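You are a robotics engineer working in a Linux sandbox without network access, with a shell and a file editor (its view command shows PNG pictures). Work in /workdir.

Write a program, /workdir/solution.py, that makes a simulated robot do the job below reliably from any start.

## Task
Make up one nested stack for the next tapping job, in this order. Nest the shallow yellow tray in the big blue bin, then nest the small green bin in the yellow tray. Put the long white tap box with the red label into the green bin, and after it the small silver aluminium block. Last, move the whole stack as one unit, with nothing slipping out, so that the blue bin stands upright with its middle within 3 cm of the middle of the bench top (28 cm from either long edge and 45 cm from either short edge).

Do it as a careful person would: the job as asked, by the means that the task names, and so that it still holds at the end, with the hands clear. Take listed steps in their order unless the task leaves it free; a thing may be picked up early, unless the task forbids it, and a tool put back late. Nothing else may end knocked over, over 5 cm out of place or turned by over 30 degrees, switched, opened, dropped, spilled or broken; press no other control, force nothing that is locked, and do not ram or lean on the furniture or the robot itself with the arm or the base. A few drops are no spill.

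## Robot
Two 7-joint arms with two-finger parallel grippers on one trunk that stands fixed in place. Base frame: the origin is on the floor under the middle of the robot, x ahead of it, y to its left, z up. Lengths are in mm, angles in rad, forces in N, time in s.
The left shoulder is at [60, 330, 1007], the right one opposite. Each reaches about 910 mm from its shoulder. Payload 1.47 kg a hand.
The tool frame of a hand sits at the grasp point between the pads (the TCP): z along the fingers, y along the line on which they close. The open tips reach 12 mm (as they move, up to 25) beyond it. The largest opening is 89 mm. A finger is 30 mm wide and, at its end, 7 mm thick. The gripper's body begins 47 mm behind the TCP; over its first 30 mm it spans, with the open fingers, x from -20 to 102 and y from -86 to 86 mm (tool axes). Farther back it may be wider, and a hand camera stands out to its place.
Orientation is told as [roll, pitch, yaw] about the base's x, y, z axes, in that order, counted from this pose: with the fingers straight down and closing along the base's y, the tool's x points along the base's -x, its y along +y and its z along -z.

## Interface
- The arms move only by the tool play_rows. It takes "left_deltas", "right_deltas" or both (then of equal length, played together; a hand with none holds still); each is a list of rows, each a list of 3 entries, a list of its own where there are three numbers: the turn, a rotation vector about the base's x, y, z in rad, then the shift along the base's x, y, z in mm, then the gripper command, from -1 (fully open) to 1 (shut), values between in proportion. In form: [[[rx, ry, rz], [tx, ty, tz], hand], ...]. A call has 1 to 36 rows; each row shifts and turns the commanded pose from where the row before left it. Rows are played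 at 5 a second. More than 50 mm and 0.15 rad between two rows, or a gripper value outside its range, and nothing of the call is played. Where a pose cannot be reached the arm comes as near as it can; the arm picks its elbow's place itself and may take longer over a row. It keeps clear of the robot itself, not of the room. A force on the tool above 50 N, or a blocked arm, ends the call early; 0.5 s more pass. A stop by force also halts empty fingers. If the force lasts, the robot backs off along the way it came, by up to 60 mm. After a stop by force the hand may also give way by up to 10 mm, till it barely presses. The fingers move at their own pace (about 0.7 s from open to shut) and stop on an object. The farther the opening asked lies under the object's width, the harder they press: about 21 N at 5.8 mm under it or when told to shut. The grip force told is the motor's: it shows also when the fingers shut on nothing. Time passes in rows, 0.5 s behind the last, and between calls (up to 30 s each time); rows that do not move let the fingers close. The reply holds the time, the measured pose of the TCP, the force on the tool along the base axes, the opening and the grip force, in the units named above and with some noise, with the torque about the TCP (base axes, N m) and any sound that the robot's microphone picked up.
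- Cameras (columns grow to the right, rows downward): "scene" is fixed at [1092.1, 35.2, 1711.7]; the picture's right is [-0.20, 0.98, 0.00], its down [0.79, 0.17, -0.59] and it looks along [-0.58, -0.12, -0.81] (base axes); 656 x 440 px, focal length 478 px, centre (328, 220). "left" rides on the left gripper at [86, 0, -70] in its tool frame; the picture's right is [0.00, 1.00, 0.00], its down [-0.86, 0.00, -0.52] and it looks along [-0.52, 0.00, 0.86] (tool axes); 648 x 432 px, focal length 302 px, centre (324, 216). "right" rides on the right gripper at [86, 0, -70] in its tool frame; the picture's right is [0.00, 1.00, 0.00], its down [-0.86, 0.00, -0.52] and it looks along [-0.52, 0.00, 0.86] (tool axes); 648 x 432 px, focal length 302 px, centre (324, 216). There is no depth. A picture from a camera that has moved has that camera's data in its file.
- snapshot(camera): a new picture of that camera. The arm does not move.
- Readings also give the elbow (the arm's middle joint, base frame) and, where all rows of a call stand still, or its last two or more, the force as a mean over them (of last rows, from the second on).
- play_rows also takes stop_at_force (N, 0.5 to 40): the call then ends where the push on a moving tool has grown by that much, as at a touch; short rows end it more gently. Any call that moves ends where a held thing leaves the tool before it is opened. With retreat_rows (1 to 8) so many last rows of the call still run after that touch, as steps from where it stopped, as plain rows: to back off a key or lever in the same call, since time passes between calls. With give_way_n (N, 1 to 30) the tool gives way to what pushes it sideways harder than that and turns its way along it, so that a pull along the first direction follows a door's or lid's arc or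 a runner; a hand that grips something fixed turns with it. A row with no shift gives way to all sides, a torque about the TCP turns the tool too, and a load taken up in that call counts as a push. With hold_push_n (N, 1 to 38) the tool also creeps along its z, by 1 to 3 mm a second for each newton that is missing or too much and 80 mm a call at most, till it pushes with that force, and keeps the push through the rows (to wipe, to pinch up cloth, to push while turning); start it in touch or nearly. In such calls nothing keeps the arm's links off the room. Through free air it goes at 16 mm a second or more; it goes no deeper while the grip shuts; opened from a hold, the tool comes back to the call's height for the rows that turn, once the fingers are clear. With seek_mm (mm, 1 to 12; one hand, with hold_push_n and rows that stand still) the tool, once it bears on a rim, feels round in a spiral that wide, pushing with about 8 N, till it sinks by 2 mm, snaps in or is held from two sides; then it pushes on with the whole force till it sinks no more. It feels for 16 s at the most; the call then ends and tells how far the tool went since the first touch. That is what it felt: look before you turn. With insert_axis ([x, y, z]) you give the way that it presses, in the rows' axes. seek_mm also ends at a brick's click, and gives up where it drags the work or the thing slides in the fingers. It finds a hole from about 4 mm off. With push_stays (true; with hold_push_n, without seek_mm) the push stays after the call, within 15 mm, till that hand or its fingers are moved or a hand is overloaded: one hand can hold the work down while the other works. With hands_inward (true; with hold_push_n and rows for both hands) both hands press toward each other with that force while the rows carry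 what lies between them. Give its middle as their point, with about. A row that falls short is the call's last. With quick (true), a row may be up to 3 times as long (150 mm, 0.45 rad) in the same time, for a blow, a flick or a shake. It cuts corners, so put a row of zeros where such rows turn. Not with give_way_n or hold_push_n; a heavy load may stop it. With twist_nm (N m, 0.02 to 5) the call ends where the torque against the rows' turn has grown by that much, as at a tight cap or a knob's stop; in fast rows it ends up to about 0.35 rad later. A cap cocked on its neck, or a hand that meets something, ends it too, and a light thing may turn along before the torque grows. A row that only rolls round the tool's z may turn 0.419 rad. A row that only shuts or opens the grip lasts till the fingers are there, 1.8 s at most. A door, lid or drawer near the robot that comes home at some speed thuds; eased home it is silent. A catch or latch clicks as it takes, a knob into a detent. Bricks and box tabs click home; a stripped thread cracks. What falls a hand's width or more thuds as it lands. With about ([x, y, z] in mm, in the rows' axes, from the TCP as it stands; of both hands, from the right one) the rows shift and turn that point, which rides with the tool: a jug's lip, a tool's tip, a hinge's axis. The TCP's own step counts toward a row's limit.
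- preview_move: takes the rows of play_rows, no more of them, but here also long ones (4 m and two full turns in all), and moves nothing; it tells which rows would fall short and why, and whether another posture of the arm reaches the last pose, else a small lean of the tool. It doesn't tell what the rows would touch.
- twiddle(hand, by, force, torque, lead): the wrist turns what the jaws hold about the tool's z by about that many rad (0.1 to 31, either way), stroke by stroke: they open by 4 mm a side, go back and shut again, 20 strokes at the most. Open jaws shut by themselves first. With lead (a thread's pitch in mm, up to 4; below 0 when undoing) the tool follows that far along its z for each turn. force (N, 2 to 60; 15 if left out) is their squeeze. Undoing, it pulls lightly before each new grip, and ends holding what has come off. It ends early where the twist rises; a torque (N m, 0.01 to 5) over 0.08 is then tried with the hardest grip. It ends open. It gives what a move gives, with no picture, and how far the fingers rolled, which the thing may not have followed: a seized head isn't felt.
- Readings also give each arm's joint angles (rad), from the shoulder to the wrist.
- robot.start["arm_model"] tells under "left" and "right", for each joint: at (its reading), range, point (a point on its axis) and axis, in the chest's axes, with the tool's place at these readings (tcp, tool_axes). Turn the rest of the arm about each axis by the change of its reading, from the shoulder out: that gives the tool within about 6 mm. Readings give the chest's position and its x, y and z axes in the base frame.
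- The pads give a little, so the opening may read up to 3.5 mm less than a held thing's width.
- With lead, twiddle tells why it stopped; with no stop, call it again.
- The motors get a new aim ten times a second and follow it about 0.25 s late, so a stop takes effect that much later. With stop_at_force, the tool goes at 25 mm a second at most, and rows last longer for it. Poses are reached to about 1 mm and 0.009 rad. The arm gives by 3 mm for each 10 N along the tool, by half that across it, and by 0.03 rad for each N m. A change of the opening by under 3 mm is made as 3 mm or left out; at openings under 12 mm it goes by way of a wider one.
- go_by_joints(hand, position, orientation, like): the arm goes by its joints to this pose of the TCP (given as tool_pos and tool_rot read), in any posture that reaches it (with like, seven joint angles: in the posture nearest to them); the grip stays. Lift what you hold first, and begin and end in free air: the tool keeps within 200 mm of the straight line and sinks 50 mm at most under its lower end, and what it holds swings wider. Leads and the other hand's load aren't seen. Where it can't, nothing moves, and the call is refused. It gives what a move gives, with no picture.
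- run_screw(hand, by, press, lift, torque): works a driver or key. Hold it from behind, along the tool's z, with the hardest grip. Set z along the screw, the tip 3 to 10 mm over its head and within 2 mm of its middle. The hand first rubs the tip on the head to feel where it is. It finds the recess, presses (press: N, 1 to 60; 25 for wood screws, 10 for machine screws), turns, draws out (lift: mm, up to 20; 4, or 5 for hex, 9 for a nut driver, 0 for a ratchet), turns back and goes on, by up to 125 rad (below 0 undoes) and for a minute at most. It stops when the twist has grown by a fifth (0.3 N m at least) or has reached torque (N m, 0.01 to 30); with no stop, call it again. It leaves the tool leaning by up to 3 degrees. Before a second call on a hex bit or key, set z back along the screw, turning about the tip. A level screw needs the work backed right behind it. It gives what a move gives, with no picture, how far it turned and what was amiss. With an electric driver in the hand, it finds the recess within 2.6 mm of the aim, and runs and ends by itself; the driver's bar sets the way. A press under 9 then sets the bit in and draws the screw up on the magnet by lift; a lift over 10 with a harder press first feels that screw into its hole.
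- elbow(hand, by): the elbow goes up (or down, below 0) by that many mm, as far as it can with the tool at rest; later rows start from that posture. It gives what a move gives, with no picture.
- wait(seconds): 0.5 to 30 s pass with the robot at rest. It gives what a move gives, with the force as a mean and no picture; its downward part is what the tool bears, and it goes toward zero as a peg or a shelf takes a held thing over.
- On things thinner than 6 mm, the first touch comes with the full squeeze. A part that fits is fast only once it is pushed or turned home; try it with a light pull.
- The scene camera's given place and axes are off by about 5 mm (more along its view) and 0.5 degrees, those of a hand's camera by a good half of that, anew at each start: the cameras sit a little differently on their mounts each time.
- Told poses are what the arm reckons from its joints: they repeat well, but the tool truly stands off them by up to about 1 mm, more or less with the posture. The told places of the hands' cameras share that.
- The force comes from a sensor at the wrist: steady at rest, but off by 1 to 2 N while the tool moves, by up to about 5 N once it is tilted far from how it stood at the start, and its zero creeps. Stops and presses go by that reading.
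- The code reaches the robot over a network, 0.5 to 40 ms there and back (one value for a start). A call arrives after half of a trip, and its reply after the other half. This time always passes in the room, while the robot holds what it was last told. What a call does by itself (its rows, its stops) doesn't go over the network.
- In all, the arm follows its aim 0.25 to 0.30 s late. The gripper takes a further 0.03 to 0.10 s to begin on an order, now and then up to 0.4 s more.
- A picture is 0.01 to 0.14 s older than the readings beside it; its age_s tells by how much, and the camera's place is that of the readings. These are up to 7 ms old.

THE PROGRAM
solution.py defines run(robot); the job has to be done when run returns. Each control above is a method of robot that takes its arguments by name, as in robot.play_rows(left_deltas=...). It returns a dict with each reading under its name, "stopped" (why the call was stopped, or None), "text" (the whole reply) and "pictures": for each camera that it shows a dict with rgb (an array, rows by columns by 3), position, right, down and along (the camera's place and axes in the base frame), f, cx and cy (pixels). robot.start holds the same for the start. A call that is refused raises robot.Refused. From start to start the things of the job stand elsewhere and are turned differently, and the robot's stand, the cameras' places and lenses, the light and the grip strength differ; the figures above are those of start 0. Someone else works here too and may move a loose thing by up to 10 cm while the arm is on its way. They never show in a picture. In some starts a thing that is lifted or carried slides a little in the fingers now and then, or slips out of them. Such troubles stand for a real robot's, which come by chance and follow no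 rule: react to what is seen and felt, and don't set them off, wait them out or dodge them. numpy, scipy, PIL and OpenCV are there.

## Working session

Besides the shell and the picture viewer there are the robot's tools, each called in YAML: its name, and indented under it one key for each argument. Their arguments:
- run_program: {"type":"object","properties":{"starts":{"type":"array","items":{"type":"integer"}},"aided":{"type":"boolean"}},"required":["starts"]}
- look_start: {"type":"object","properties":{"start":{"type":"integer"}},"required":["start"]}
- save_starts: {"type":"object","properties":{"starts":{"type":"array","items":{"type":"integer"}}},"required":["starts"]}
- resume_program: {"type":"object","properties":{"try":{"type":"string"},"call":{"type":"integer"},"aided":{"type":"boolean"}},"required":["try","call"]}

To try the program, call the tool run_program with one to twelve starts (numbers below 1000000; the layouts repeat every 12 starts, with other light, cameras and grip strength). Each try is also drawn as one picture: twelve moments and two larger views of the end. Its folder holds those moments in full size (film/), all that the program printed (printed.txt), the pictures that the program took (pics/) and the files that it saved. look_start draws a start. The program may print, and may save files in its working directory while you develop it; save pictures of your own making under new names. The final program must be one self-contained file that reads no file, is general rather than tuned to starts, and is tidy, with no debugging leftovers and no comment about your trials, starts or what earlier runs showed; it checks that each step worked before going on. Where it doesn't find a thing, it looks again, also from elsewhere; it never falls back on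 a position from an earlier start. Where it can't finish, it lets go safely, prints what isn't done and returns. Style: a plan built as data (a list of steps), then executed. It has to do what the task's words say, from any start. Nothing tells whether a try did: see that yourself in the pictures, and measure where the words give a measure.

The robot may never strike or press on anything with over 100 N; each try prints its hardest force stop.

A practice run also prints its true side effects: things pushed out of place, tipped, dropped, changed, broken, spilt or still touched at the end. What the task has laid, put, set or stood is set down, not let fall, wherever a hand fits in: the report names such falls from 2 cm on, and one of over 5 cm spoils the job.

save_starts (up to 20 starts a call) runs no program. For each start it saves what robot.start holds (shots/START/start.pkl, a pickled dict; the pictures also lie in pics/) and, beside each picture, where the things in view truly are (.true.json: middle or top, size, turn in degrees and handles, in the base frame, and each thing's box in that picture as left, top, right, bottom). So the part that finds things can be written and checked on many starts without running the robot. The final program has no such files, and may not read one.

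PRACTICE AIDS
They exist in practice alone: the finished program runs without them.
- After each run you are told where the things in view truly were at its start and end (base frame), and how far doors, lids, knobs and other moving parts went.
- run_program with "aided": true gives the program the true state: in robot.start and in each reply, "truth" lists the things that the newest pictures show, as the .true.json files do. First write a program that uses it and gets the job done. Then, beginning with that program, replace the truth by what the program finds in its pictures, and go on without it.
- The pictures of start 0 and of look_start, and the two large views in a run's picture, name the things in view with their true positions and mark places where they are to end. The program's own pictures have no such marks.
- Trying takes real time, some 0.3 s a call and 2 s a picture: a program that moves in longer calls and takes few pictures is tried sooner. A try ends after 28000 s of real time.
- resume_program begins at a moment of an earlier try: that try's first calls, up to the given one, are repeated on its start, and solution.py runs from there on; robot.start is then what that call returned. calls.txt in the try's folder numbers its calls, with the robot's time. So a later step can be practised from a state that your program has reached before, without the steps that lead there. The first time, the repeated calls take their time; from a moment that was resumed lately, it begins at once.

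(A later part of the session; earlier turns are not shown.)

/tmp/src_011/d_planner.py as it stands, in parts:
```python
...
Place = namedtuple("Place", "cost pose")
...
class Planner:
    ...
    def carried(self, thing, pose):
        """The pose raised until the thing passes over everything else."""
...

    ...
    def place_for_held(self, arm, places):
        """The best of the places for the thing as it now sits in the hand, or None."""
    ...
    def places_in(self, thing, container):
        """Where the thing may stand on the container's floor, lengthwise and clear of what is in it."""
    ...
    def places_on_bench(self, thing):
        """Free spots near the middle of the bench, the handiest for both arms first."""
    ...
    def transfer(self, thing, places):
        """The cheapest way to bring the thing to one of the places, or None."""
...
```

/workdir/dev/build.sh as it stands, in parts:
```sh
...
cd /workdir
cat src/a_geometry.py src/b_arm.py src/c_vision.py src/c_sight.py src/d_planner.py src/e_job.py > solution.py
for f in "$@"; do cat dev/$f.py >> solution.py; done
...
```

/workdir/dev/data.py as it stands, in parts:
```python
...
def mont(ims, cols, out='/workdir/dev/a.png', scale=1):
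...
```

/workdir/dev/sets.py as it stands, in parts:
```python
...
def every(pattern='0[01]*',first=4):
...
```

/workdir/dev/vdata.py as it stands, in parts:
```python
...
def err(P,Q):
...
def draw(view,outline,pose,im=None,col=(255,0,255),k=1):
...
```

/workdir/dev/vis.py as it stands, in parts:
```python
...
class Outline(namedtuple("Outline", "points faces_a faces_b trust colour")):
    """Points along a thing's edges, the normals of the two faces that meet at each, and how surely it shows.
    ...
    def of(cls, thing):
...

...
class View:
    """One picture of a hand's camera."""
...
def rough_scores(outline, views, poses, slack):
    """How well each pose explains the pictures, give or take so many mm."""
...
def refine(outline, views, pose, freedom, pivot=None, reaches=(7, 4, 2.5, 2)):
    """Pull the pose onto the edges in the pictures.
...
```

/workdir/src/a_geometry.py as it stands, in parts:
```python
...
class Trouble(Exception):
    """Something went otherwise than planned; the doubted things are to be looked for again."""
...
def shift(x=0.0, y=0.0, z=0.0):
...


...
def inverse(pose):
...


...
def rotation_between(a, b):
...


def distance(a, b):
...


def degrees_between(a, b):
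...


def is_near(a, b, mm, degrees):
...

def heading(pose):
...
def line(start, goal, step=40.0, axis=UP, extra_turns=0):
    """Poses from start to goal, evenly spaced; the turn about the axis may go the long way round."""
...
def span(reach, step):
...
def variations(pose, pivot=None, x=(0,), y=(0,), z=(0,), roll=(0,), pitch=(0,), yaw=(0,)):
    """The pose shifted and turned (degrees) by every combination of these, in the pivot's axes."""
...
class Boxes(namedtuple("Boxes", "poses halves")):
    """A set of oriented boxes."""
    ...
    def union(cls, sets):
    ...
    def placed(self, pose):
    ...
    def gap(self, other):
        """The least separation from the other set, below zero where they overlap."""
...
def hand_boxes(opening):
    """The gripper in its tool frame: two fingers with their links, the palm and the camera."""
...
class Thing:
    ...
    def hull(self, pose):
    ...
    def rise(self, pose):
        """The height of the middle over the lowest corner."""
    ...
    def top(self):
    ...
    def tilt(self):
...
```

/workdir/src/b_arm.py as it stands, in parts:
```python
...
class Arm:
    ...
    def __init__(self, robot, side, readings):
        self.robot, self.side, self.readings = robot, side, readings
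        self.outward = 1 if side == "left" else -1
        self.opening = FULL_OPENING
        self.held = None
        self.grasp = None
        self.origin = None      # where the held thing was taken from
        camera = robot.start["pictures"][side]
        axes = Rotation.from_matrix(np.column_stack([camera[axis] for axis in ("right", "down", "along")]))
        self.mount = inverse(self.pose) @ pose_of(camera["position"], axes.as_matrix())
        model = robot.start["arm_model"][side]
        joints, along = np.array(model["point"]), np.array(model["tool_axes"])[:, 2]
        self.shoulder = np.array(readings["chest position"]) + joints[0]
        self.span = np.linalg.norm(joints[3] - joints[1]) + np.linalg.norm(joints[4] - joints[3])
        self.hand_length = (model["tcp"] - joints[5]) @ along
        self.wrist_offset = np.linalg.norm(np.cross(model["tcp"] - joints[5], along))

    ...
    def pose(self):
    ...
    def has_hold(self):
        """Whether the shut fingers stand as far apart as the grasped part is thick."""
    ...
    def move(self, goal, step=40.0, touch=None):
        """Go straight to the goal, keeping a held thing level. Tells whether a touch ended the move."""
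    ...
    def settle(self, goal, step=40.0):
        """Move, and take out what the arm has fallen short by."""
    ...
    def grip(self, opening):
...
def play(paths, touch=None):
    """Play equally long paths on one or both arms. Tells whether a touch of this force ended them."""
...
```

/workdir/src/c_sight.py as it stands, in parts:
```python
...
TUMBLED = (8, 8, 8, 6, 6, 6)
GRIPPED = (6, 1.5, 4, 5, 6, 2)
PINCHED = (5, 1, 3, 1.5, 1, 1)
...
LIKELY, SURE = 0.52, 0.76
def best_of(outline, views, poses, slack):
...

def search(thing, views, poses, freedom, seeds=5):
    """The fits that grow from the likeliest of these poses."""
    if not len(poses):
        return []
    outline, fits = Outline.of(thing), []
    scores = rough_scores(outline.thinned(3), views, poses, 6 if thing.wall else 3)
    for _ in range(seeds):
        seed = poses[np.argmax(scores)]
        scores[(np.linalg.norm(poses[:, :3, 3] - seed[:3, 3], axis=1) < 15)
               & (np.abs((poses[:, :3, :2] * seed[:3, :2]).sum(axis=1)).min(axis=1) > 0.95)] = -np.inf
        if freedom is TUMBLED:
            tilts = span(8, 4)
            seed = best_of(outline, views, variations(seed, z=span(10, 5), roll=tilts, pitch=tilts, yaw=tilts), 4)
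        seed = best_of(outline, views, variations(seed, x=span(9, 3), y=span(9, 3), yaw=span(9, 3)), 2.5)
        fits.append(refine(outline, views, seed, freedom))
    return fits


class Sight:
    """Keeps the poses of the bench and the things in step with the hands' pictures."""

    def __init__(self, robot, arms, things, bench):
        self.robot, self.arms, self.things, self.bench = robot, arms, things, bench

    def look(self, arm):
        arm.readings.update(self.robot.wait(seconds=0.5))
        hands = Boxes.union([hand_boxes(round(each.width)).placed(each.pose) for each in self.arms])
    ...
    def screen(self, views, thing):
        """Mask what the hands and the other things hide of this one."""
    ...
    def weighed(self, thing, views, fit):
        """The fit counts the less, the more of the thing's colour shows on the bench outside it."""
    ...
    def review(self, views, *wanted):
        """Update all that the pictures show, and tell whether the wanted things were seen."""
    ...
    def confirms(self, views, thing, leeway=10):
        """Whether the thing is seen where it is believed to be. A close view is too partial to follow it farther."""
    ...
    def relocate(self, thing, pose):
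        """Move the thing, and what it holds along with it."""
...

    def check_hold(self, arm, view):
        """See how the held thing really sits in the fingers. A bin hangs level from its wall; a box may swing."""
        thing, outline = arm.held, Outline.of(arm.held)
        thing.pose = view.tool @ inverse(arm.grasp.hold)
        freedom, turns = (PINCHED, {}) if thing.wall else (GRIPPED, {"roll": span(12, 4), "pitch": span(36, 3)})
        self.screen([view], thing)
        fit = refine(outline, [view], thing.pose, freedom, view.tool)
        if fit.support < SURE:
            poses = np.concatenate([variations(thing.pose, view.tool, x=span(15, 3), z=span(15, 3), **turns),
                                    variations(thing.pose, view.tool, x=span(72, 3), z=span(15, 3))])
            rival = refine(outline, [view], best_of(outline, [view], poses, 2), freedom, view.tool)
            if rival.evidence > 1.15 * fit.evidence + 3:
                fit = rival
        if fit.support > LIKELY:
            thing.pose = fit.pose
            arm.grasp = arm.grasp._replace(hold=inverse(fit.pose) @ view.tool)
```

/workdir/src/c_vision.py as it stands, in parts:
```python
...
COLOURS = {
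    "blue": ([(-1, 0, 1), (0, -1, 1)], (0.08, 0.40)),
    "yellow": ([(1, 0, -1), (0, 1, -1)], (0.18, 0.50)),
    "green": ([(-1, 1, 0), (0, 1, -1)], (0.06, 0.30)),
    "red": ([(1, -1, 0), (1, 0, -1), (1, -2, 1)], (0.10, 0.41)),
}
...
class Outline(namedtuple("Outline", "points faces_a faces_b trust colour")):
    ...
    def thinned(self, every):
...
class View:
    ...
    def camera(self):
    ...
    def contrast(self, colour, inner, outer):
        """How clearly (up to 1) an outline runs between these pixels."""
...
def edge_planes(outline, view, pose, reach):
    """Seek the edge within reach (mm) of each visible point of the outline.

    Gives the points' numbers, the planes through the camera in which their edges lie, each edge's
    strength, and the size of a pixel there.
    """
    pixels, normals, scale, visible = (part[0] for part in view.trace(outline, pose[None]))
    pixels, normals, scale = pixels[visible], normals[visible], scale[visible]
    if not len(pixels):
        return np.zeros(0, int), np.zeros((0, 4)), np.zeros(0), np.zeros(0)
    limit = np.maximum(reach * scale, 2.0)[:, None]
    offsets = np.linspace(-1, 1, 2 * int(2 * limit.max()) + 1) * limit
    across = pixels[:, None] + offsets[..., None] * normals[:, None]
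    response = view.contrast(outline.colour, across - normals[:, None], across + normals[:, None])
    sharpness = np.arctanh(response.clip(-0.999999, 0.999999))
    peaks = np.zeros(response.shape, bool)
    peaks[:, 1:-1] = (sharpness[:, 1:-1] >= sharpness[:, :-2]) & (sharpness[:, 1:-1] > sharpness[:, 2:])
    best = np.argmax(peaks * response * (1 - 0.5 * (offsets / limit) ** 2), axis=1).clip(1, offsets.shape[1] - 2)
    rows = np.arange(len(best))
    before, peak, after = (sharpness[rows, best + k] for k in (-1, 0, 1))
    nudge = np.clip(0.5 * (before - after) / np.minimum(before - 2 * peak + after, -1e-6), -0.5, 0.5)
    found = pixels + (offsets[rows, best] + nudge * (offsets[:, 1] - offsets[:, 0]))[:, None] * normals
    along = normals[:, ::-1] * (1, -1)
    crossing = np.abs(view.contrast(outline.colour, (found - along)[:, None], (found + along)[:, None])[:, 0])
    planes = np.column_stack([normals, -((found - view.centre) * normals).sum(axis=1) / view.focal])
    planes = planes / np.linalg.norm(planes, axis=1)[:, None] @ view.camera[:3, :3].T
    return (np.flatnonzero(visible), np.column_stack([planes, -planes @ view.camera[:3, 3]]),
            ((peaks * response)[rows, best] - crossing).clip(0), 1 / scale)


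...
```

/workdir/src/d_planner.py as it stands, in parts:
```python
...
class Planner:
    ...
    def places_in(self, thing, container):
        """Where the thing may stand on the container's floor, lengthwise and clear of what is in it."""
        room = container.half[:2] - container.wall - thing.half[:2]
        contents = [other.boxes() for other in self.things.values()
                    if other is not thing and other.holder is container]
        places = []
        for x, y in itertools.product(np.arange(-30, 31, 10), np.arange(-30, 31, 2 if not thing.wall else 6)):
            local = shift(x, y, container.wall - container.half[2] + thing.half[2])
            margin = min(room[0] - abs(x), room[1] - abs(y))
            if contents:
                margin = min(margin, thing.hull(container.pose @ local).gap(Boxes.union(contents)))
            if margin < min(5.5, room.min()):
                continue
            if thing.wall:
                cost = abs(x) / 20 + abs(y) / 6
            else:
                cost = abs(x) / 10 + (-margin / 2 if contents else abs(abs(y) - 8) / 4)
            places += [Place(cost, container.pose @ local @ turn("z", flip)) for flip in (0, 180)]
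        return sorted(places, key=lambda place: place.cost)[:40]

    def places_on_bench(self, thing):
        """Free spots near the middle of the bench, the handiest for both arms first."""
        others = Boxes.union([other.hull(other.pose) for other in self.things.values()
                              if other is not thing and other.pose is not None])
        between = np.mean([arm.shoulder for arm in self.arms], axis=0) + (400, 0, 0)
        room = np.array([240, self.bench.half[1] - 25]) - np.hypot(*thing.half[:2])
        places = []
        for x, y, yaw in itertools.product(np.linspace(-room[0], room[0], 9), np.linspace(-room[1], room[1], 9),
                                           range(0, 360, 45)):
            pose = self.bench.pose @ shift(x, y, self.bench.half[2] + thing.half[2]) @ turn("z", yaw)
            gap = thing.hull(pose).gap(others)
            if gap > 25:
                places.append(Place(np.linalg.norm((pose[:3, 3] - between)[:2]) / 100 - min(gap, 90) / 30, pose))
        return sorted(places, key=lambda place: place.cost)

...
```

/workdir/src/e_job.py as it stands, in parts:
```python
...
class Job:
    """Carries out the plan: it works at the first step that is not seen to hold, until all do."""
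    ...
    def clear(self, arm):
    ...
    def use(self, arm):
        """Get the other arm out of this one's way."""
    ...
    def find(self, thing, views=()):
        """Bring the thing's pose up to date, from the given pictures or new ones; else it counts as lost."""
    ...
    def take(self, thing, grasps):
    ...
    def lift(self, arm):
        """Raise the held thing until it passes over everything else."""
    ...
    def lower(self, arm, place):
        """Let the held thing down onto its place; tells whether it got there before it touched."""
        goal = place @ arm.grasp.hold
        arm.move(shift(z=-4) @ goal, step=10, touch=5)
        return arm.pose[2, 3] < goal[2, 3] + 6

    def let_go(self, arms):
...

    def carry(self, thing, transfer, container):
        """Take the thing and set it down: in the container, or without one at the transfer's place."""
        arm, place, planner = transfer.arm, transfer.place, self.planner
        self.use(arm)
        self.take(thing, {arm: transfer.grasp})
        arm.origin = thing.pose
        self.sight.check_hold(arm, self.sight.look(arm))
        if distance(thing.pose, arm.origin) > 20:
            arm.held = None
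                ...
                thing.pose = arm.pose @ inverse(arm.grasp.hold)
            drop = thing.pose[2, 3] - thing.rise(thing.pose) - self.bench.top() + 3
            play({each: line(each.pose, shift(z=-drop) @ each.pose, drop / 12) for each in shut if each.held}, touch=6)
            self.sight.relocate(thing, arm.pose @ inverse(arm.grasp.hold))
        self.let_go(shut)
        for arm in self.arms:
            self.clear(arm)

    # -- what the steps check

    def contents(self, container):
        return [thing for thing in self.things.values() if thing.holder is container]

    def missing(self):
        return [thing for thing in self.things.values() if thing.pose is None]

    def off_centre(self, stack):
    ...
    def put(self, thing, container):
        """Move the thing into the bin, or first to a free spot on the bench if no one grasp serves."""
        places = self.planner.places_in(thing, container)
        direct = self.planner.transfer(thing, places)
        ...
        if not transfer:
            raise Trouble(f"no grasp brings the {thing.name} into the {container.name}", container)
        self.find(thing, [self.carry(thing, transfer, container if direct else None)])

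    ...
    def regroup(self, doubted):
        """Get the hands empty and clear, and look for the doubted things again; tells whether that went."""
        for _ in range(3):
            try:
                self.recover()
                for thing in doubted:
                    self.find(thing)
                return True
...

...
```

```bash
cd /workdir && python - <<'EOF'
def sub(path, old, new, n=1):
    s=open(path).read(); assert s.count(old)==n, (path, old, s.count(old)); open(path,'w').write(s.replace(old,new))
S='src/c_sight.py'; J='src/e_job.py'; G='src/a_geometry.py'; A='src/b_arm.py'; P='src/d_planner.py'
sub(A,'''        self.origin = None      # where the held thing was taken from
''','')
s=open(J).read()
a=s.index('    def carry(self'); b=s.index('    # -- what the steps check')
s=s[:a]+'''    def set_down(self, arm, place, container=None):
        """Bring the held thing over its place in the container or on the bench, look, and lower it there."""
        thing, planner = arm.held, self.planner
        doubted = [container] if container else []
        for _ in range(4):
            if place is None:
                break
            arm.settle(planner.carried(thing, place) @ arm.grasp.hold, step=25)
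            view = self.sight.look(arm)
            if not arm.has_hold():
                raise Trouble(f"the {thing.name} has left the fingers")
            self.sight.check_hold(arm, view)
            if not (self.sight.confirms([view], container, leeway=15) if container else self.sight.review([view])):
                raise Trouble(f"the {container.name} is not where it was", container)
            place = planner.place_for_held(arm, planner.places_in(thing, container) if container
                                           else planner.places_on_bench(thing, preferred=place))
            if place is not None and self.lower(arm, place):
                thing.pose, thing.holder = place, container
                self.let_go([arm])
                return
        raise Trouble(f"the {thing.name} cannot be set down as it is held", *doubted)

    def carry(self, thing, transfer, container):
        """Take the thing and set it down: in the container, or without one at the transfer's place."""
        arm = transfer.arm
        self.use(arm)
        self.take(thing, {arm: transfer.grasp})
        expected = thing.pose
        self.sight.check_hold(arm, self.sight.look(arm))
        if distance(thing.pose, expected) > 20:
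            arm.held = None
            raise Trouble(f"the {thing.name} moved as the fingers came")
        self.lift(arm)
        self.set_down(arm, transfer.place, container)
        self.find(thing, [self.sight.look(arm)])

    def recover(self, on_the_spot=False):
        """After trouble: set down what is still held, a single thing on a free spot, and get the hands clear."""
        for arm in self.arms:
            if arm.held:
                arm.grip(0)
                self.sight.relocate(arm.held, arm.pose @ inverse(arm.grasp.hold))
                arm.held = arm.held if arm.has_hold() else None
        holding = [arm for arm in self.arms if arm.held]
        if holding:
            arm, thing = holding[0], holding[0].held
            if on_the_spot or self.contents(thing):
                drop = thing.pose[2, 3] - thing.rise(thing.pose) - self.bench.top() + 3
                play({each: line(each.pose, shift(z=-drop) @ each.pose, 8) for each in holding}, touch=6)
                self.sight.relocate(thing, arm.pose @ inverse(arm.grasp.hold))
            else:
                self.lift(arm)
                self.set_down(arm, self.planner.place_for_held(arm, self.planner.places_on_bench(thing)))
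        self.let_go([arm for arm in self.arms if arm.opening == 0])
        for arm in self.arms:
            self.clear(arm)

'''+s[b:]
open(J,'w').write(s)
sub(J,'''        """Let the held thing down onto its place; tells whether it got there before it touched."""
        goal = place @ arm.grasp.hold
''','''        """Let the held thing down onto its place, if it is over it; tells whether it got there before it touched."""
        goal, above = place @ arm.grasp.hold, self.planner.carried(arm.held, place) @ arm.grasp.hold
        if not is_near(arm.pose, above, 10, 5):
            return False
        arm.settle(above)
''')
sub(J,"        self.find(thing, [self.carry(thing, transfer, container if direct else None)])","        self.carry(thing, transfer, container if direct else None)")
sub(J,'''        for _ in range(3):
            try:
                self.recover()
''','''        for on_the_spot in (False, False, True, True):
            try:
                self.recover(on_the_spot)
''')
sub(J,'''        try:
            self.recover()
            for arm in self.arms:''','''        try:
            self.recover(on_the_spot=True)
            for arm in self.arms:''')
sub(P,'''    def places_on_bench(self, thing):
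        """Free spots near the middle of the bench, the handiest for both arms first."""''','''    def places_on_bench(self, thing, preferred=None):
        """Free spots near the middle of the bench: the preferred one, then the handiest for both arms."""''')
sub(P,'''        places = []
        for x, y, yaw in''','''        places = [Place(-9, preferred)] if preferred is not None and thing.hull(preferred).gap(others) > 10 else []
        for x, y, yaw in''')
EOF
cat > dev/tail.py <<'EOF'

# ---- dev only
import time, traceback, pickle
TRUE={'blue bin':'parts bin','yellow tray':'nut tray','green bin':'pass bin','tap box':'tap box','aluminium block':'aluminium test block'}
LOG=[]; TRUTH={}; NOW=[]
_f=open('dev.txt','w')
def print(*a): _f.write(' '.join(str(x) for x in a)+'\n'); _f.flush()
_run=run; _carry=Job.carry; _believe=Sight.believe; _above=Job.view_from_above; _locate=Sight.locate; _hold=Sight.check_hold; _lb=Sight.locate_bench
def carry(self,thing,tr,container):
    T=thing.pose@tr.grasp.approach
    print('carry',thing.name,tr.arm.side,'cost %.1f'%tr.grasp.cost,'lean %.0f'%np.degrees(np.arccos(min(1,-T[2,2]))),'to',container and container.name,(inverse(container.pose)@tr.place if container else tr.place)[:2,3].round(),'t',tr.arm.readings['t'],'pic',len(LOG))
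    return _carry(self,thing,tr,container)
Job.carry=carry
def above(self,point,*a,**k):
    print('  above',np.round(point),a,'pic',len(LOG)); return _above(self,point,*a,**k)
Job.view_from_above=above
def look(self,arm):
    arm.readings.update(self.robot.wait(seconds=0.5))
    hands = Boxes.union([hand_boxes(round(each.width)).placed(each.pose) for each in self.arms])
    rep=self.robot.snapshot(camera=arm.side)
    now={t['name']:t for t in rep.get('truth',[])}; TRUTH.update(now); NOW[:]=now
    LOG.append(dict(side=arm.side,pic=rep['pictures'][arm.side],tool=arm.pose,width=arm.width,truth=dict(TRUTH),now=list(now),held=arm.held and arm.held.name,t=arm.readings['t'],mount=arm.mount,hands=tuple(hands),
        bel={n:(t.pose,t.half,t.holder and t.holder.name) for n,t in self.things.items()},bench=self.bench.pose,hold=arm.held and arm.grasp.hold))
    return View(rep['pictures'][arm.side],arm,hands)
Sight.look=look
def terr(thing,tag):
    if TRUE[thing.name] in NOW:
        t=TRUTH[TRUE[thing.name]]; e=thing.pose[:3,3]-t['centre']; a=(heading(thing.pose)-t['yaw']+90)%180-90
        if np.linalg.norm(e)>5 or abs(a)>2.5: print('   ERR',tag,thing.name,e.round(1),round(a,1),'tilt',t['tilt'],'pic',len(LOG)-1)
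def believe(self,thing,pose):
    old=thing.pose; _believe(self,thing,pose); terr(thing,'')
    if old is not None and distance(old,thing.pose)>7: print('   moved',thing.name,old[:3,3].round(),'->',thing.pose[:3,3].round(),round(degrees_between(old,thing.pose)),'tilt %.0f'%thing.tilt(),'pic',len(LOG)-1)
Sight.believe=believe
def locate(self,thing,views,wanted=True,**k):
    r=_locate(self,thing,views,wanted,**k)
    if wanted and not r: print('   MISS',thing.name,k,'pic',len(LOG)-1)
    return r
Sight.locate=locate
def hold(self,arm,view):
    old=arm.grasp.hold; _hold(self,arm,view); terr(arm.held,'held')
    d=inverse(old)[:3,3]-inverse(arm.grasp.hold)[:3,3]
    if old is arm.grasp.hold: print('   hold unseen',arm.held.name,'pic',len(LOG)-1)
    elif np.linalg.norm(d)>4 or degrees_between(old,arm.grasp.hold)>3: print('   hold',arm.held.name,d.round(1),np.degrees(rotation_between(inverse(old),inverse(arm.grasp.hold))).round(),'pic',len(LOG)-1)
Sight.check_hold=hold
def run(robot):
    t0=time.process_time()
    try: _run(robot)
    except Exception: print(traceback.format_exc())
    finally:
        pickle.dump(LOG,open('log.pkl','wb')); print('cpu %.0f'%(time.process_time()-t0),'pics',len(LOG))
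EOF
dev/build.sh tail; cd dev; cat > t18.py <<'EOF'
# check_hold on the logged in-hand pictures, with a right and with a slid prior
from sets import *
rng=np.random.default_rng(1); R={}
G=namedtuple('G','hold')
for d,i,l,v,T,S in every(sys.argv[1],4):
    if not l['held'] or TRUE[l['held']] not in l['now']: continue
    t=T[l['held']]; true=t.pose; a=S.arms[0]; a.held=t
    for mode,r in (('still',0),('slid',rng.choice([-1,1])*rng.uniform(6,15)),('far',rng.choice([-1,1])*rng.uniform(25,45))):
        P=v.tool@shift(r+rng.normal(0,1.2),0,rng.normal(0,1)-(rng.uniform(0,6) if mode=='slid' else 0))@inverse(v.tool)@true
        a.grasp=G(inverse(P)@v.tool); S.check_hold(a,v); e=err(t.pose,true)
        R.setdefault((t.name,mode),[]).append(np.linalg.norm(e[:3]))
        if np.linalg.norm(e[:3])>6: print(mode,round(r),d,i,t.name,e.round())
for k in sorted(R): print(k,len(R[k]),np.percentile(R[k],[50,90,100]).round(1))
EOF
export OMP_NUM_THREADS=1; time (python t18.py '00*' > /tmp/o1 & python t18.py '01*' > /tmp/o2; wait); cat /tmp/o1 /tmp/o2
```

```text
far 35 006_start0 14 tap box [ 1. 32.  0. -0.]
far 30 006_start3 6 yellow tray [  0.  -0. -13.   0.]
far 41 006_start3 10 green bin [ 0. -8. -3. -0.]
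slid 12 006_start3 14 tap box [0. 7. 4. 0.]
far -38 007_start1 10 green bin [-29.   0.  -1.  -0.]
slid -13 007_start1 19 aluminium block [58.  2. 13.  1.]
far 32 007_start1 19 aluminium block [58. -1. 13. -0.]
far -28 007_start2 10 green bin [-27.  -0.   1.   0.]
slid -9 007_start2 14 tap box [ 0. 10.  2. -0.]
far 31 007_start2 19 aluminium block [58. -1. 13.  1.]
far 37 007_start4 24 aluminium block [47.  1. -2. -0.]
still 0 007_start5 10 yellow tray [ -0.  -1. -15.  -0.]
slid -12 007_start5 10 yellow tray [-14.  -0.   4.   0.]
far 26 007_start5 10 yellow tray [ -0.  -0. -12.  -0.]
slid -9 007_start5 27 aluminium block [56. -0. 11. -0.]
far -25 007_start5 27 aluminium block [-15.  -1.   7.   2.]
slid 13 007_start6 14 tap box [ 4.  2. -6.  0.]
far 43 007_start6 14 tap box [ -2. -26.  12.  -0.]
far 40 007_start6 19 aluminium block [57.  0. 19.  0.]
far -26 007_start7 14 tap box [ 0. 27. 13. -0.]
slid -10 007_start7 23 aluminium block [55. -0. 13.  0.]
far 36 007_start7 23 aluminium block [55. -0. 13.  0.]
still 0 008_start10 6 yellow tray [ 7.  0. -7.  0.]
slid -9 008_start10 6 yellow tray [ 7.  0. -7.  0.]
far -37 008_start10 6 yellow tray [ 7.  0. -7.  0.]
slid -7 008_start10 10 green bin [-3.  0. -5.  0.]
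far 34 008_start10 10 green bin [ -5.   0. -15.   0.]
slid -7 008_start10 14 tap box [ 0.  9.  6. -0.]
far -44 008_start10 14 tap box [ 0. 27. -1.  0.]
still 0 008_start11 6 yellow tray [ 9.  0. -9. -0.]
slid 13 008_start11 6 yellow tray [ 8. -0. -4. -0.]
far -34 008_start11 6 yellow tray [ 9. -0. -8.  0.]
slid 11 008_start12 14 tap box [-0.  9.  3.  0.]
far 40 008_start12 19 aluminium block [43. -2.  9. -1.]
far 28 008_start13 18 tap box [ 5. 14. 26. -2.]
slid 13 008_start14 6 yellow tray [-2.  0. -9.  0.]
slid -11 008_start14 19 aluminium block [60. -1. -8.  0.]
far 30 008_start14 19 aluminium block [60. -1. -8.  0.]
far -29 008_start15 6 yellow tray [ 0.  0. -6.  0.]
far -32 008_start15 14 tap box [ -1. -26.  13.   0.]
far -43 008_start16 6 yellow tray [ -3.  -0. -11.  -0.]
slid -13 008_start16 19 aluminium block [43. -1. -9. -0.]
far 45 008_start16 19 aluminium block [44. -1. -8. -0.]
slid 15 008_start17 10 yellow tray [  3.  -0. -12.   0.]
far 32 008_start17 10 yellow tray [ 2.  0. -8.  0.]
slid 9 008_start17 18 tap box [-0. -7.  2.  1.]
slid -15 008_start8 6 yellow tray [-13.  -0.  -2.  -0.]
far 39 008_start8 14 tap box [ 6. 30. 17. -2.]
far 42 008_start8 19 aluminium block [43. -1. -8. -0.]
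slid 13 008_start9 14 tap box [  0. -10.   5.  -0.]
far 33 008_start9 14 tap box [ -0. -33.  -1.  -0.]
slid -8 008_start9 19 aluminium block [24. -1. 32. -1.]
('aluminium block', 'far') 23 [ 3.5 59.3 60.5]
('aluminium block', 'slid') 23 [ 1.5 57.2 60.3]
('aluminium block', 'still') 23 [1.1 1.5 1.7]
('green bin', 'far') 18 [ 1.8 19.4 29.1]
('green bin', 'slid') 18 [1.8 3.6 6.2]
('green bin', 'still') 18 [1.5 2.2 2.6]
('tap box', 'far') 18 [ 1.8 32.1 34.5]
('tap box', 'slid') 18 [ 3.8 10.2 10.9]
('tap box', 'still') 18 [1.1 1.5 1.8]
('yellow tray', 'far') 18 [ 2.9 12.1 13.1]
('yellow tray', 'slid') 18 [ 3.9 12.3 14.3]
('yellow tray', 'still') 18 [ 1.5 10.7 14.8]
slid 11 010_start1 10 green bin [10.  0.  3.  0.]
far 32 010_start1 10 green bin [-3.  0. -9.  0.]
slid 11 010_start2 6 yellow tray [10.  0.  3.  0.]
slid 12 010_start2 16 tap box [ 0. -8.  3.  0.]
slid -14 010_start2 22 aluminium block [56.  0. 13.  0.]
slid -13 010_start3 9 yellow tray [ 1. -0. -6.  0.]
slid -14 010_start3 17 tap box [ 0. 13.  7.  0.]
far 32 010_start3 27 aluminium block [ 39.  -1. -15.   0.]
slid -9 010_start4 17 tap box [ 0. -8.  1.  0.]
slid 11 010_start4 23 aluminium block [44. -0. -6. -0.]
far -35 010_start5 6 yellow tray [-1. -0. -7. -0.]
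slid -12 010_start5 24 aluminium block [57. -0. 12.  0.]
far 26 010_start5 24 aluminium block [ 55.  -2. -15.  -0.]
slid -8 010_start6 14 tap box [ 0. 10.  1.  0.]
far -31 010_start6 14 tap box [  0. -31.  -0.   0.]
still 0 011_start10 6 yellow tray [ 9.  0. -7. -0.]
slid 7 011_start10 6 yellow tray [ 9.  0. -7. -0.]
far 27 011_start10 6 yellow tray [ 8. -0. -6. -0.]
still 0 011_start10 7 yellow tray [ 9.  0. -8.  0.]
slid 14 011_start10 7 yellow tray [ 8.  0. -7.  0.]
far -37 011_start10 7 yellow tray [ 8.  0. -7.  0.]
slid 9 011_start10 15 tap box [-4.  4. -8. -1.]
far 40 011_start10 15 tap box [ -1. -45.   1.   1.]
still 0 011_start11 6 yellow tray [ 7. -0. -6. -0.]
slid 12 011_start11 6 yellow tray [ 7. -0. -6. -0.]
far 37 011_start11 6 yellow tray [ 7.  0. -7. -0.]
slid -12 011_start11 7 yellow tray [ 7. -0. -7.  0.]
far -26 011_start11 7 yellow tray [ 8.  0. -8.  0.]
slid -10 011_start11 15 tap box [-0. 11.  2. -0.]
slid -7 011_start24 6 yellow tray [-7. -0. -1. -0.]
far -44 011_start24 10 green bin [-2. -0. -9. -0.]
slid 9 011_start24 14 tap box [ 1.  6.  3. -0.]
slid 15 011_start25 10 green bin [9. 0. 1. 0.]
far -40 011_start25 10 green bin [-3.  0. -6.  0.]
far 33 011_start25 14 tap box [-0. -6.  3. -0.]
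far 29 011_start25 15 tap box [-0. -7.  3. -0.]
far 43 011_start25 16 tap box [-0. -6.  3. -0.]
slid 11 011_start25 17 tap box [ -0. -11.   1.  -0.]
far -44 011_start25 17 tap box [-0. -6.  3.  0.]
slid 15 011_start25 18 tap box [  0. -11.   2.   0.]
far 40 011_start25 18 tap box [-0. -6.  2.  0.]
slid 14 011_start25 19 tap box [ 2. -9.  3. -2.]
far 27 011_start25 19 tap box [ 2. -9.  4. -2.]
slid 6 011_start25 20 tap box [  0. -10.   3.   0.]
far 28 011_start25 20 tap box [ 0. -6.  3.  0.]
slid 13 011_start26 9 yellow tray [12. -0.  3.  0.]
slid -10 011_start26 13 green bin [-3. -0. -6. -0.]
far 26 011_start26 17 tap box [ -0. -29.  -2.   0.]
slid -11 011_start26 23 aluminium block [62. -0. 19. -1.]
far 30 011_start26 23 aluminium block [57. -1. 11. -1.]
slid -11 011_start7 14 tap box [ 0. 10.  8.  0.]
far -32 011_start7 14 tap box [ 0. 33.  6.  0.]
slid -15 011_start7 15 tap box [ 1. 13.  2. -0.]
far -33 011_start7 15 tap box [ 0. 36.  6.  0.]
far -26 011_start7 16 tap box [ 0. 24.  4.  0.]
far 34 011_start7 26 aluminium block [55. -0. 14. -0.]
slid 15 011_start8 14 tap box [ -1. -10.   2.  -0.]
far 32 011_start8 14 tap box [ -1. -32.   1.   0.]
far -39 011_start9 6 yellow tray [ 2.  0. 14. -0.]
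slid 8 011_start9 14 tap box [ 0. -7.  2. -0.]
far 27 011_start9 20 aluminium block [20.  2. 27.  2.]
('aluminium block', 'far') 17 [ 1.2 56.8 58.5]
('aluminium block', 'slid') 17 [ 1.7 57.4 64.8]
('aluminium block', 'still') 17 [0.9 1.4 3.3]
('green bin', 'far') 14 [1.9 8.3 9.3]
('green bin', 'slid') 14 [ 1.6  8.5 10.6]
('green bin', 'still') 14 [1.5 1.9 2.2]
('tap box', 'far') 23 [ 7.  33.4 44.7]
('tap box', 'slid') 23 [ 8.4 12.3 15. ]
('tap box', 'still') 23 [1.1 1.8 2.5]
('yellow tray', 'far') 16 [ 2.2 10.8 13.9]
('yellow tray', 'slid') 16 [ 5.6 10.9 11.9]
('yellow tray', 'still') 16 [ 1.5  9.8 11.5]
real	0m57.145s
user	1m42.108s
sys	0m4.683s
```

```bash
cd /workdir/dev && cat > t19.py <<'EOF'
from sets import *
G=namedtuple('G','hold'); ims=[]
for arg in sys.argv[1:]:
    run,pic,r=arg.split(':'); r=float(r)
    for d,i,l,v,T,S in every(run,int(pic)):
        t=T[l['held']]; true=t.pose; a=S.arms[0]; a.held=t
        P=v.tool@shift(r,0,0)@inverse(v.tool)@true
        a.grasp=G(inverse(P)@v.tool); S.check_hold(a,v); o=Outline.of(t); fr=PINCHED if t.wall else GRIPPED
        f=[refine(o,[v],p,fr,v.tool) for p in (true,t.pose)]
        print(arg,err(t.pose,true).round(),[(round(x.support,2),round(x.evidence,1),round(x.seen)) for x in f],rough_scores(o,[v],np.array([true,t.pose]),2).round(1))
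        ims.append(draw(v,o,t.pose,draw(v,o,true,col=(0,255,255)))); break
mont(ims,2)
EOF
python t19.py 010_start2:22:-14 011_start26:23:30 011_start8:14:15 011_start8:14:32 011_start10:6:0 011_start26:9:13
```

```text
010_start2:22:-14 [-1. -0.  0.  0.] [(np.float64(0.91), np.float64(39.1), 63), (np.float64(0.92), np.float64(39.3), 63)] [38.7 37.2]
011_start26:23:30 [61. -2. -8. -1.] [(np.float64(0.9), np.float64(38.3), 63), (np.float64(0.77), np.float64(29.4), 63)] [33.6 35.3]
011_start8:14:15 [-0. -0. -1.  0.] [(np.float64(0.85), np.float64(31.8), 57), (np.float64(0.65), np.float64(18.2), 53)] [31.2 31.7]
011_start8:14:32 [ -0. -32.  -1.   0.] [(np.float64(0.85), np.float64(31.8), 57), (np.float64(0.74), np.float64(25.9), 59)] [31.2 31.1]
011_start10:6:0 [ 9.  0. -7.  0.] [(np.float64(0.63), np.float64(11.3), 32), (np.float64(0.86), np.float64(20.3), 33)] [13.5 18.1]
011_start26:9:13 [-0.  0.  2.  0.] [(np.float64(0.7), np.float64(13.1), 29), (np.float64(0.75), np.float64(16.0), 33)] [16.7 16.7]
```

View /workdir/dev/a.png

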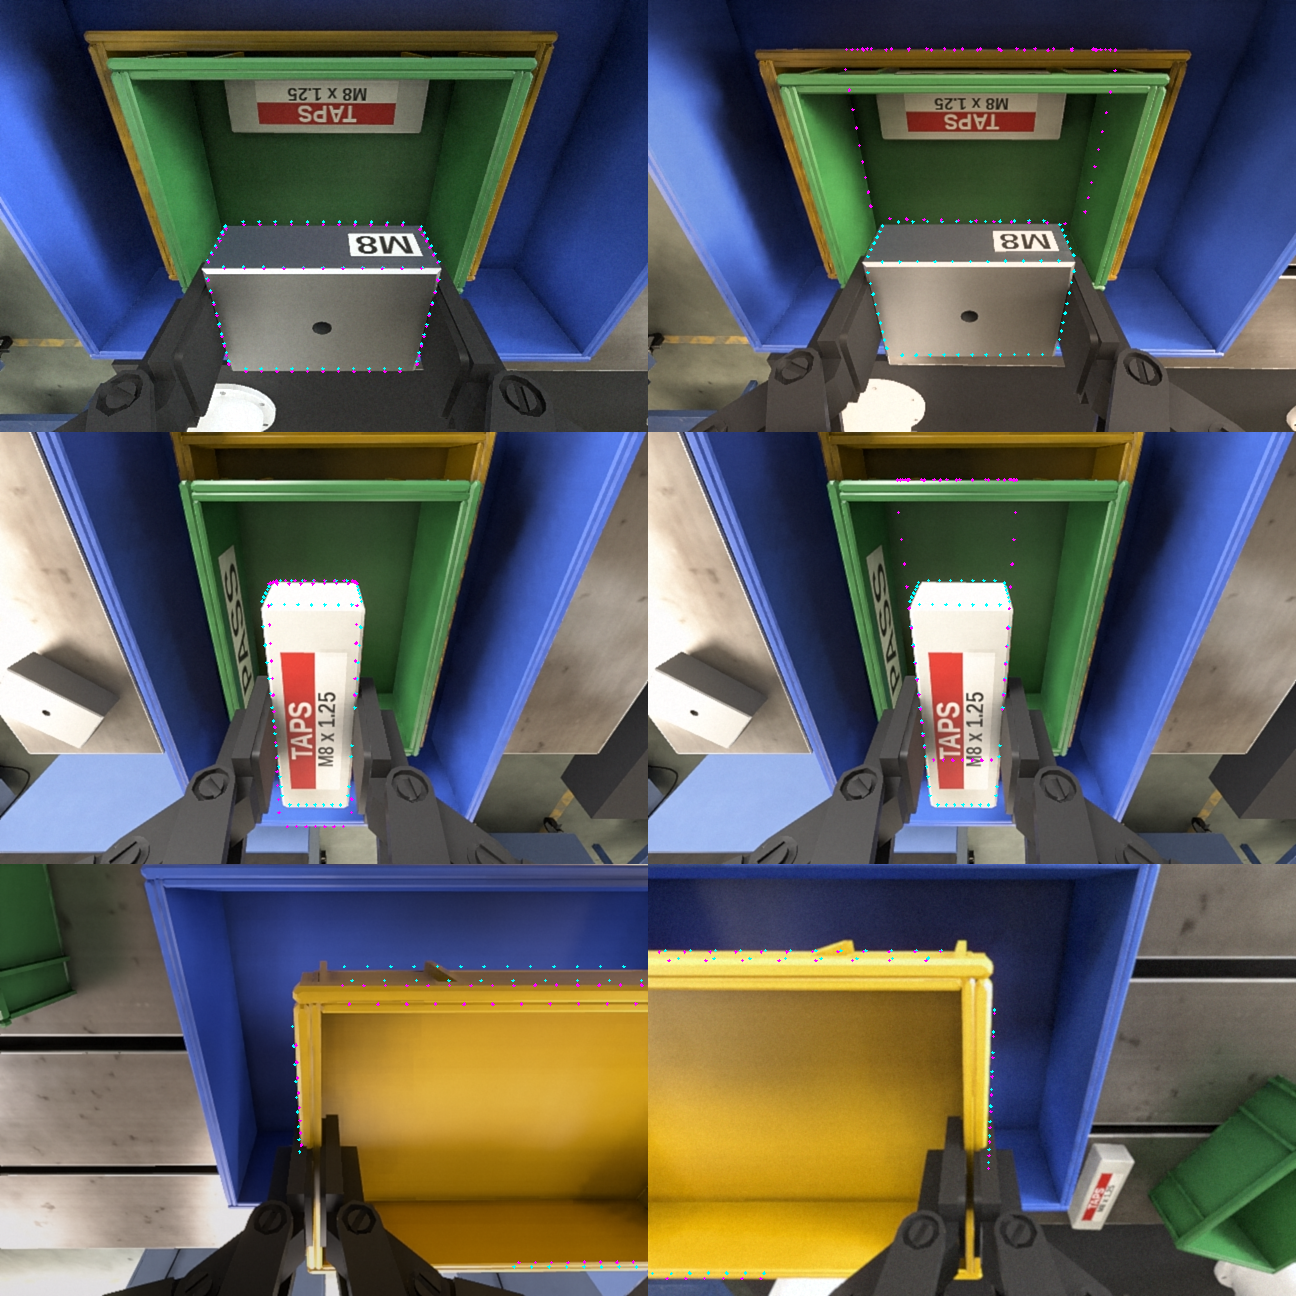

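```bash
cd /workdir && python - <<'EOF'
def sub(path, old, new, n=1):
    s=open(path).read(); assert s.count(old)==n, (path, old, s.count(old)); open(path,'w').write(s.replace(old,new))
S='src/c_sight.py'; J='src/e_job.py'; V='src/c_vision.py'
s=open(S).read()
a=s.index('def search(thing'); b=s.index('class Sight:')
s=s[:a]+'''def likeliest(outline, views, poses, slack, count):
    """The poses that explain the pictures best, no two of them alike."""
    scores = rough_scores(outline, views, poses, slack)
    for _ in range(count):
        best = poses[np.argmax(scores)]
        scores[(np.linalg.norm(poses[:, :3, 3] - best[:3, 3], axis=1) < 4 * slack)
               & (np.abs((poses[:, :3, :2] * best[:3, :2]).sum(axis=1)).min(axis=1) > 0.96)] = -np.inf
        yield best


def search(thing, views, poses, freedom, seeds=5):
    """The fits that grow from the likeliest of these poses."""
    if not len(poses):
        return []
    outline, fits = Outline.of(thing), []
    for seed in likeliest(outline.thinned(3), views, poses, 6 if thing.wall else 3, seeds):
        if freedom is TUMBLED:
            tilts = span(8, 4)
            seed = best_of(outline, views, variations(seed, z=span(10, 5), roll=tilts, pitch=tilts, yaw=tilts), 4)
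        seed = best_of(outline, views, variations(seed, x=span(9, 3), y=span(9, 3), yaw=span(9, 3)), 2.5)
        fits.append(refine(outline, views, seed, freedom))
    return fits


'''+s[b:]
a=s.index('    def check_hold(')
s=s[:a]+'''    def check_hold(self, arm, view):
        """See how the held thing really sits in the fingers. A bin hangs level from its wall; a box may swing."""
        thing, outline = arm.held, Outline.of(arm.held)
        thing.pose = expected = view.tool @ inverse(arm.grasp.hold)
        self.screen([view], thing)
        freedom, slides = PINCHED if thing.wall else GRIPPED, span(15, 2.5)
        sets = [variations(expected, view.tool, x=span(thing.half[0] + 10, 2), z=slides)]
        if not thing.wall:
            sets.append(variations(expected, view.tool, x=slides, z=slides, roll=span(8, 8), pitch=span(36, 3)))
        seeds = [seed for poses in sets for seed in likeliest(outline, [view], poses, 1.5, 6)]
        fits = [self.weighed(thing, [view], refine(outline, [view], seed, freedom, view.tool, reaches=(3, 2, 1.5)))
                for seed in [expected] + seeds]
        fit = max(fits, key=lambda fit: fit.evidence - np.sqrt(distance(fit.pose, expected) / 2)
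                  - degrees_between(fit.pose, expected) / 6)
        if fit.support > LIKELY:
            thing.pose = fit.pose
            arm.grasp = arm.grasp._replace(hold=inverse(fit.pose) @ view.tool)

'''
open(S,'w').write(s)
sub(V,'''    planes = np.column_stack([normals, -((found''','''    strength = (peaks * response)[rows, best] - crossing
    if outline.colour in COLOURS:
        aside = np.maximum(2 * scale, 2.0)[:, None] * normals
        strength = np.minimum(strength, view.contrast(outline.colour, (found - aside)[None], (found + aside)[None])[0])
    planes = np.column_stack([normals, -((found''')
sub(V,'''    return (np.flatnonzero(visible), np.column_stack([planes, -planes @ view.camera[:3, 3]]),
            ((peaks * response)[rows, best] - crossing).clip(0), 1 / scale)
''','''    return np.flatnonzero(visible), np.column_stack([planes, -planes @ view.camera[:3, 3]]), strength.clip(0), 1 / scale
''')
sub(J,'''        arm.move(shift(z=-4) @ goal, step=10, touch=5)
''','''        if not arm.move(shift(z=-4) @ goal, step=10, touch=5):
            arm.move(shift(z=-18) @ goal, step=2, touch=4)
''')
EOF
cd dev; export OMP_NUM_THREADS=1; time (python t18.py '00*' > /tmp/o1 & python t18.py '01*' > /tmp/o2; wait); cat /tmp/o1 /tmp/o2
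```

```text
far 30 006_start3 6 yellow tray [ 1. -0. -9. -0.]
slid -8 007_start2 10 green bin [-24.   0.  -9.   0.]
far 31 007_start2 19 aluminium block [58.  0. 10.  1.]
still 0 007_start5 10 yellow tray [ -0.  -0. -15.  -0.]
slid -12 007_start5 10 yellow tray [-14.  -0.   4.   0.]
far 26 007_start5 10 yellow tray [ -0.  -0. -15.  -0.]
still 0 007_start5 14 green bin [-20.  -0.  -9.   0.]
slid 12 007_start5 14 green bin [-19.  -0.  -8.   0.]
far -31 007_start5 14 green bin [-20.  -0.  -9.   0.]
far 36 007_start7 23 aluminium block [55.  0.  9.  0.]
still 0 008_start10 6 yellow tray [ 7. -0. -6.  0.]
slid -9 008_start10 6 yellow tray [ 7.  0. -7.  0.]
far -37 008_start10 6 yellow tray [ 8.  0. -7.  0.]
still 0 008_start11 6 yellow tray [ 9. -0. -8. -0.]
slid 13 008_start11 6 yellow tray [ 8.  0. -4.  0.]
far -34 008_start11 6 yellow tray [ 8.  0. -4. -0.]
slid -10 008_start14 10 green bin [-2.  0. -9.  0.]
far 33 008_start14 10 green bin [-1.  0. -6.  0.]
still 0 008_start15 6 yellow tray [ 0.  0. -6.  0.]
far -29 008_start15 6 yellow tray [  0.  -0. -13.  -0.]
far 34 008_start16 10 green bin [-23.   0.  -9.  -0.]
still 0 008_start17 10 yellow tray [  4.  -0. -16.   0.]
far 32 008_start17 10 yellow tray [  3.  -0. -14.   0.]
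slid -12 008_start9 10 green bin [-23.   0. -10.   0.]
far 42 008_start9 10 green bin [-24.  -0. -11.   0.]
('aluminium block', 'far') 23 [ 0.9  2.8 58.7]
('aluminium block', 'slid') 23 [1.3 3.  4.1]
('aluminium block', 'still') 23 [1.2 2.4 3.2]
('green bin', 'far') 18 [ 2.1 22.5 26. ]
('green bin', 'slid') 18 [ 2.  22.4 25.7]
('green bin', 'still') 18 [ 1.9  4.4 21.4]
('tap box', 'far') 18 [1.2 2.2 3. ]
('tap box', 'slid') 18 [1.2 2.9 3.3]
('tap box', 'still') 18 [1.3 1.9 3.5]
('yellow tray', 'far') 18 [ 2.1 13.3 15.2]
('yellow tray', 'slid') 18 [ 2.1  9.3 14.3]
('yellow tray', 'still') 18 [ 1.7 12.7 16.2]
far 41 010_start2 10 green bin [-13.  -0.  -5.   0.]
far -29 010_start3 9 yellow tray [ 1. -0. -8. -0.]
still 0 010_start5 6 yellow tray [ -0.  -0. -11.  -0.]
slid 9 010_start5 6 yellow tray [ -0.  -0. -10.  -0.]
far -35 010_start5 6 yellow tray [-1. -0. -6. -0.]
still 0 010_start5 10 green bin [-21.  -0.  -8.  -0.]
slid -6 010_start5 10 green bin [-21.  -0.  -8.  -0.]
far 31 010_start5 10 green bin [-21.   0.  -8.  -0.]
still 0 011_start10 6 yellow tray [ 9.  0. -7.  0.]
slid 7 011_start10 6 yellow tray [ 9.  0. -7.  0.]
far 27 011_start10 6 yellow tray [ 9.  0. -7.  0.]
still 0 011_start10 7 yellow tray [ 8.  0. -7.  0.]
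slid 14 011_start10 7 yellow tray [ 9.  0. -7.  0.]
far -37 011_start10 7 yellow tray [ 8. -0. -6.  0.]
still 0 011_start11 6 yellow tray [ 7.  0. -6. -0.]
slid 12 011_start11 6 yellow tray [ 7. -0. -6. -0.]
far 37 011_start11 6 yellow tray [ 7. -0. -6. -0.]
still 0 011_start11 7 yellow tray [ 7.  0. -7.  0.]
far -26 011_start11 7 yellow tray [ 7.  0. -7.  0.]
far -36 011_start25 6 yellow tray [-10.   0.  -3.   0.]
slid -10 011_start26 13 green bin [ -4.   0. -11.  -0.]
far 33 011_start26 13 green bin [-26.   0. -12.  -0.]
slid -11 011_start7 14 tap box [ -1. -39.  14.  -0.]
far -32 011_start7 14 tap box [ 2. 16. -2. -0.]
far -33 011_start7 15 tap box [ 1. 17. -1. -0.]
far 32 011_start8 14 tap box [  3. -28.  14.   0.]
('aluminium block', 'far') 17 [0.8 1.2 1.8]
('aluminium block', 'slid') 17 [0.9 1.9 2.9]
('aluminium block', 'still') 17 [1.  1.7 1.9]
('green bin', 'far') 14 [ 1.8 19.8 28.7]
('green bin', 'slid') 14 [ 1.5  9.  22.3]
('green bin', 'still') 14 [ 1.3  3.9 22.3]
('tap box', 'far') 23 [ 1.1 14.1 30.9]
('tap box', 'slid') 23 [ 1.3  2.6 40.9]
('tap box', 'still') 23 [1.1 2.3 2.5]
('yellow tray', 'far') 16 [ 3.8 10.7 10.9]
('yellow tray', 'slid') 16 [ 2.3 10.5 11.4]
('yellow tray', 'still') 16 [ 1.9 10.9 11.3]
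real	0m56.844s
user	1m45.520s
sys	0m5.049s
```

```bash
cd /workdir/dev && python t19.py 007_start5:10:0 007_start5:14:0 008_start17:10:0 010_start5:6:0 010_start5:10:0 011_start11:6:0
```

```text
007_start5:10:0 [ -0.  -0. -15.  -0.] [(np.float64(0.39), np.float64(2.4), 19), (np.float64(0.63), np.float64(9.9), 26)] [2.  8.6]
007_start5:14:0 [-19.  -0.  -8.   0.] [(np.float64(0.67), np.float64(14.0), 35), (np.float64(0.85), np.float64(20.6), 35)] [28.2 15.7]
008_start17:10:0 [ 2.  0. -7.  0.] [(np.float64(0.65), np.float64(9.0), 21), (np.float64(0.77), np.float64(12.3), 22)] [10.3 11.8]
010_start5:6:0 [ -0.  -1. -12.  -0.] [(np.float64(0.45), np.float64(3.7), 18), (np.float64(0.66), np.float64(10.2), 25)] [7.7 8.4]
010_start5:10:0 [-21.   0.  -8.  -0.] [(np.float64(0.67), np.float64(13.6), 34), (np.float64(0.84), np.float64(19.5), 33)] [23.1 15.6]
011_start11:6:0 [ 6. -0. -6. -0.] [(np.float64(0.52), np.float64(7.1), 30), (np.float64(0.68), np.float64(13.0), 31)] [ 5.8 11.5]
```

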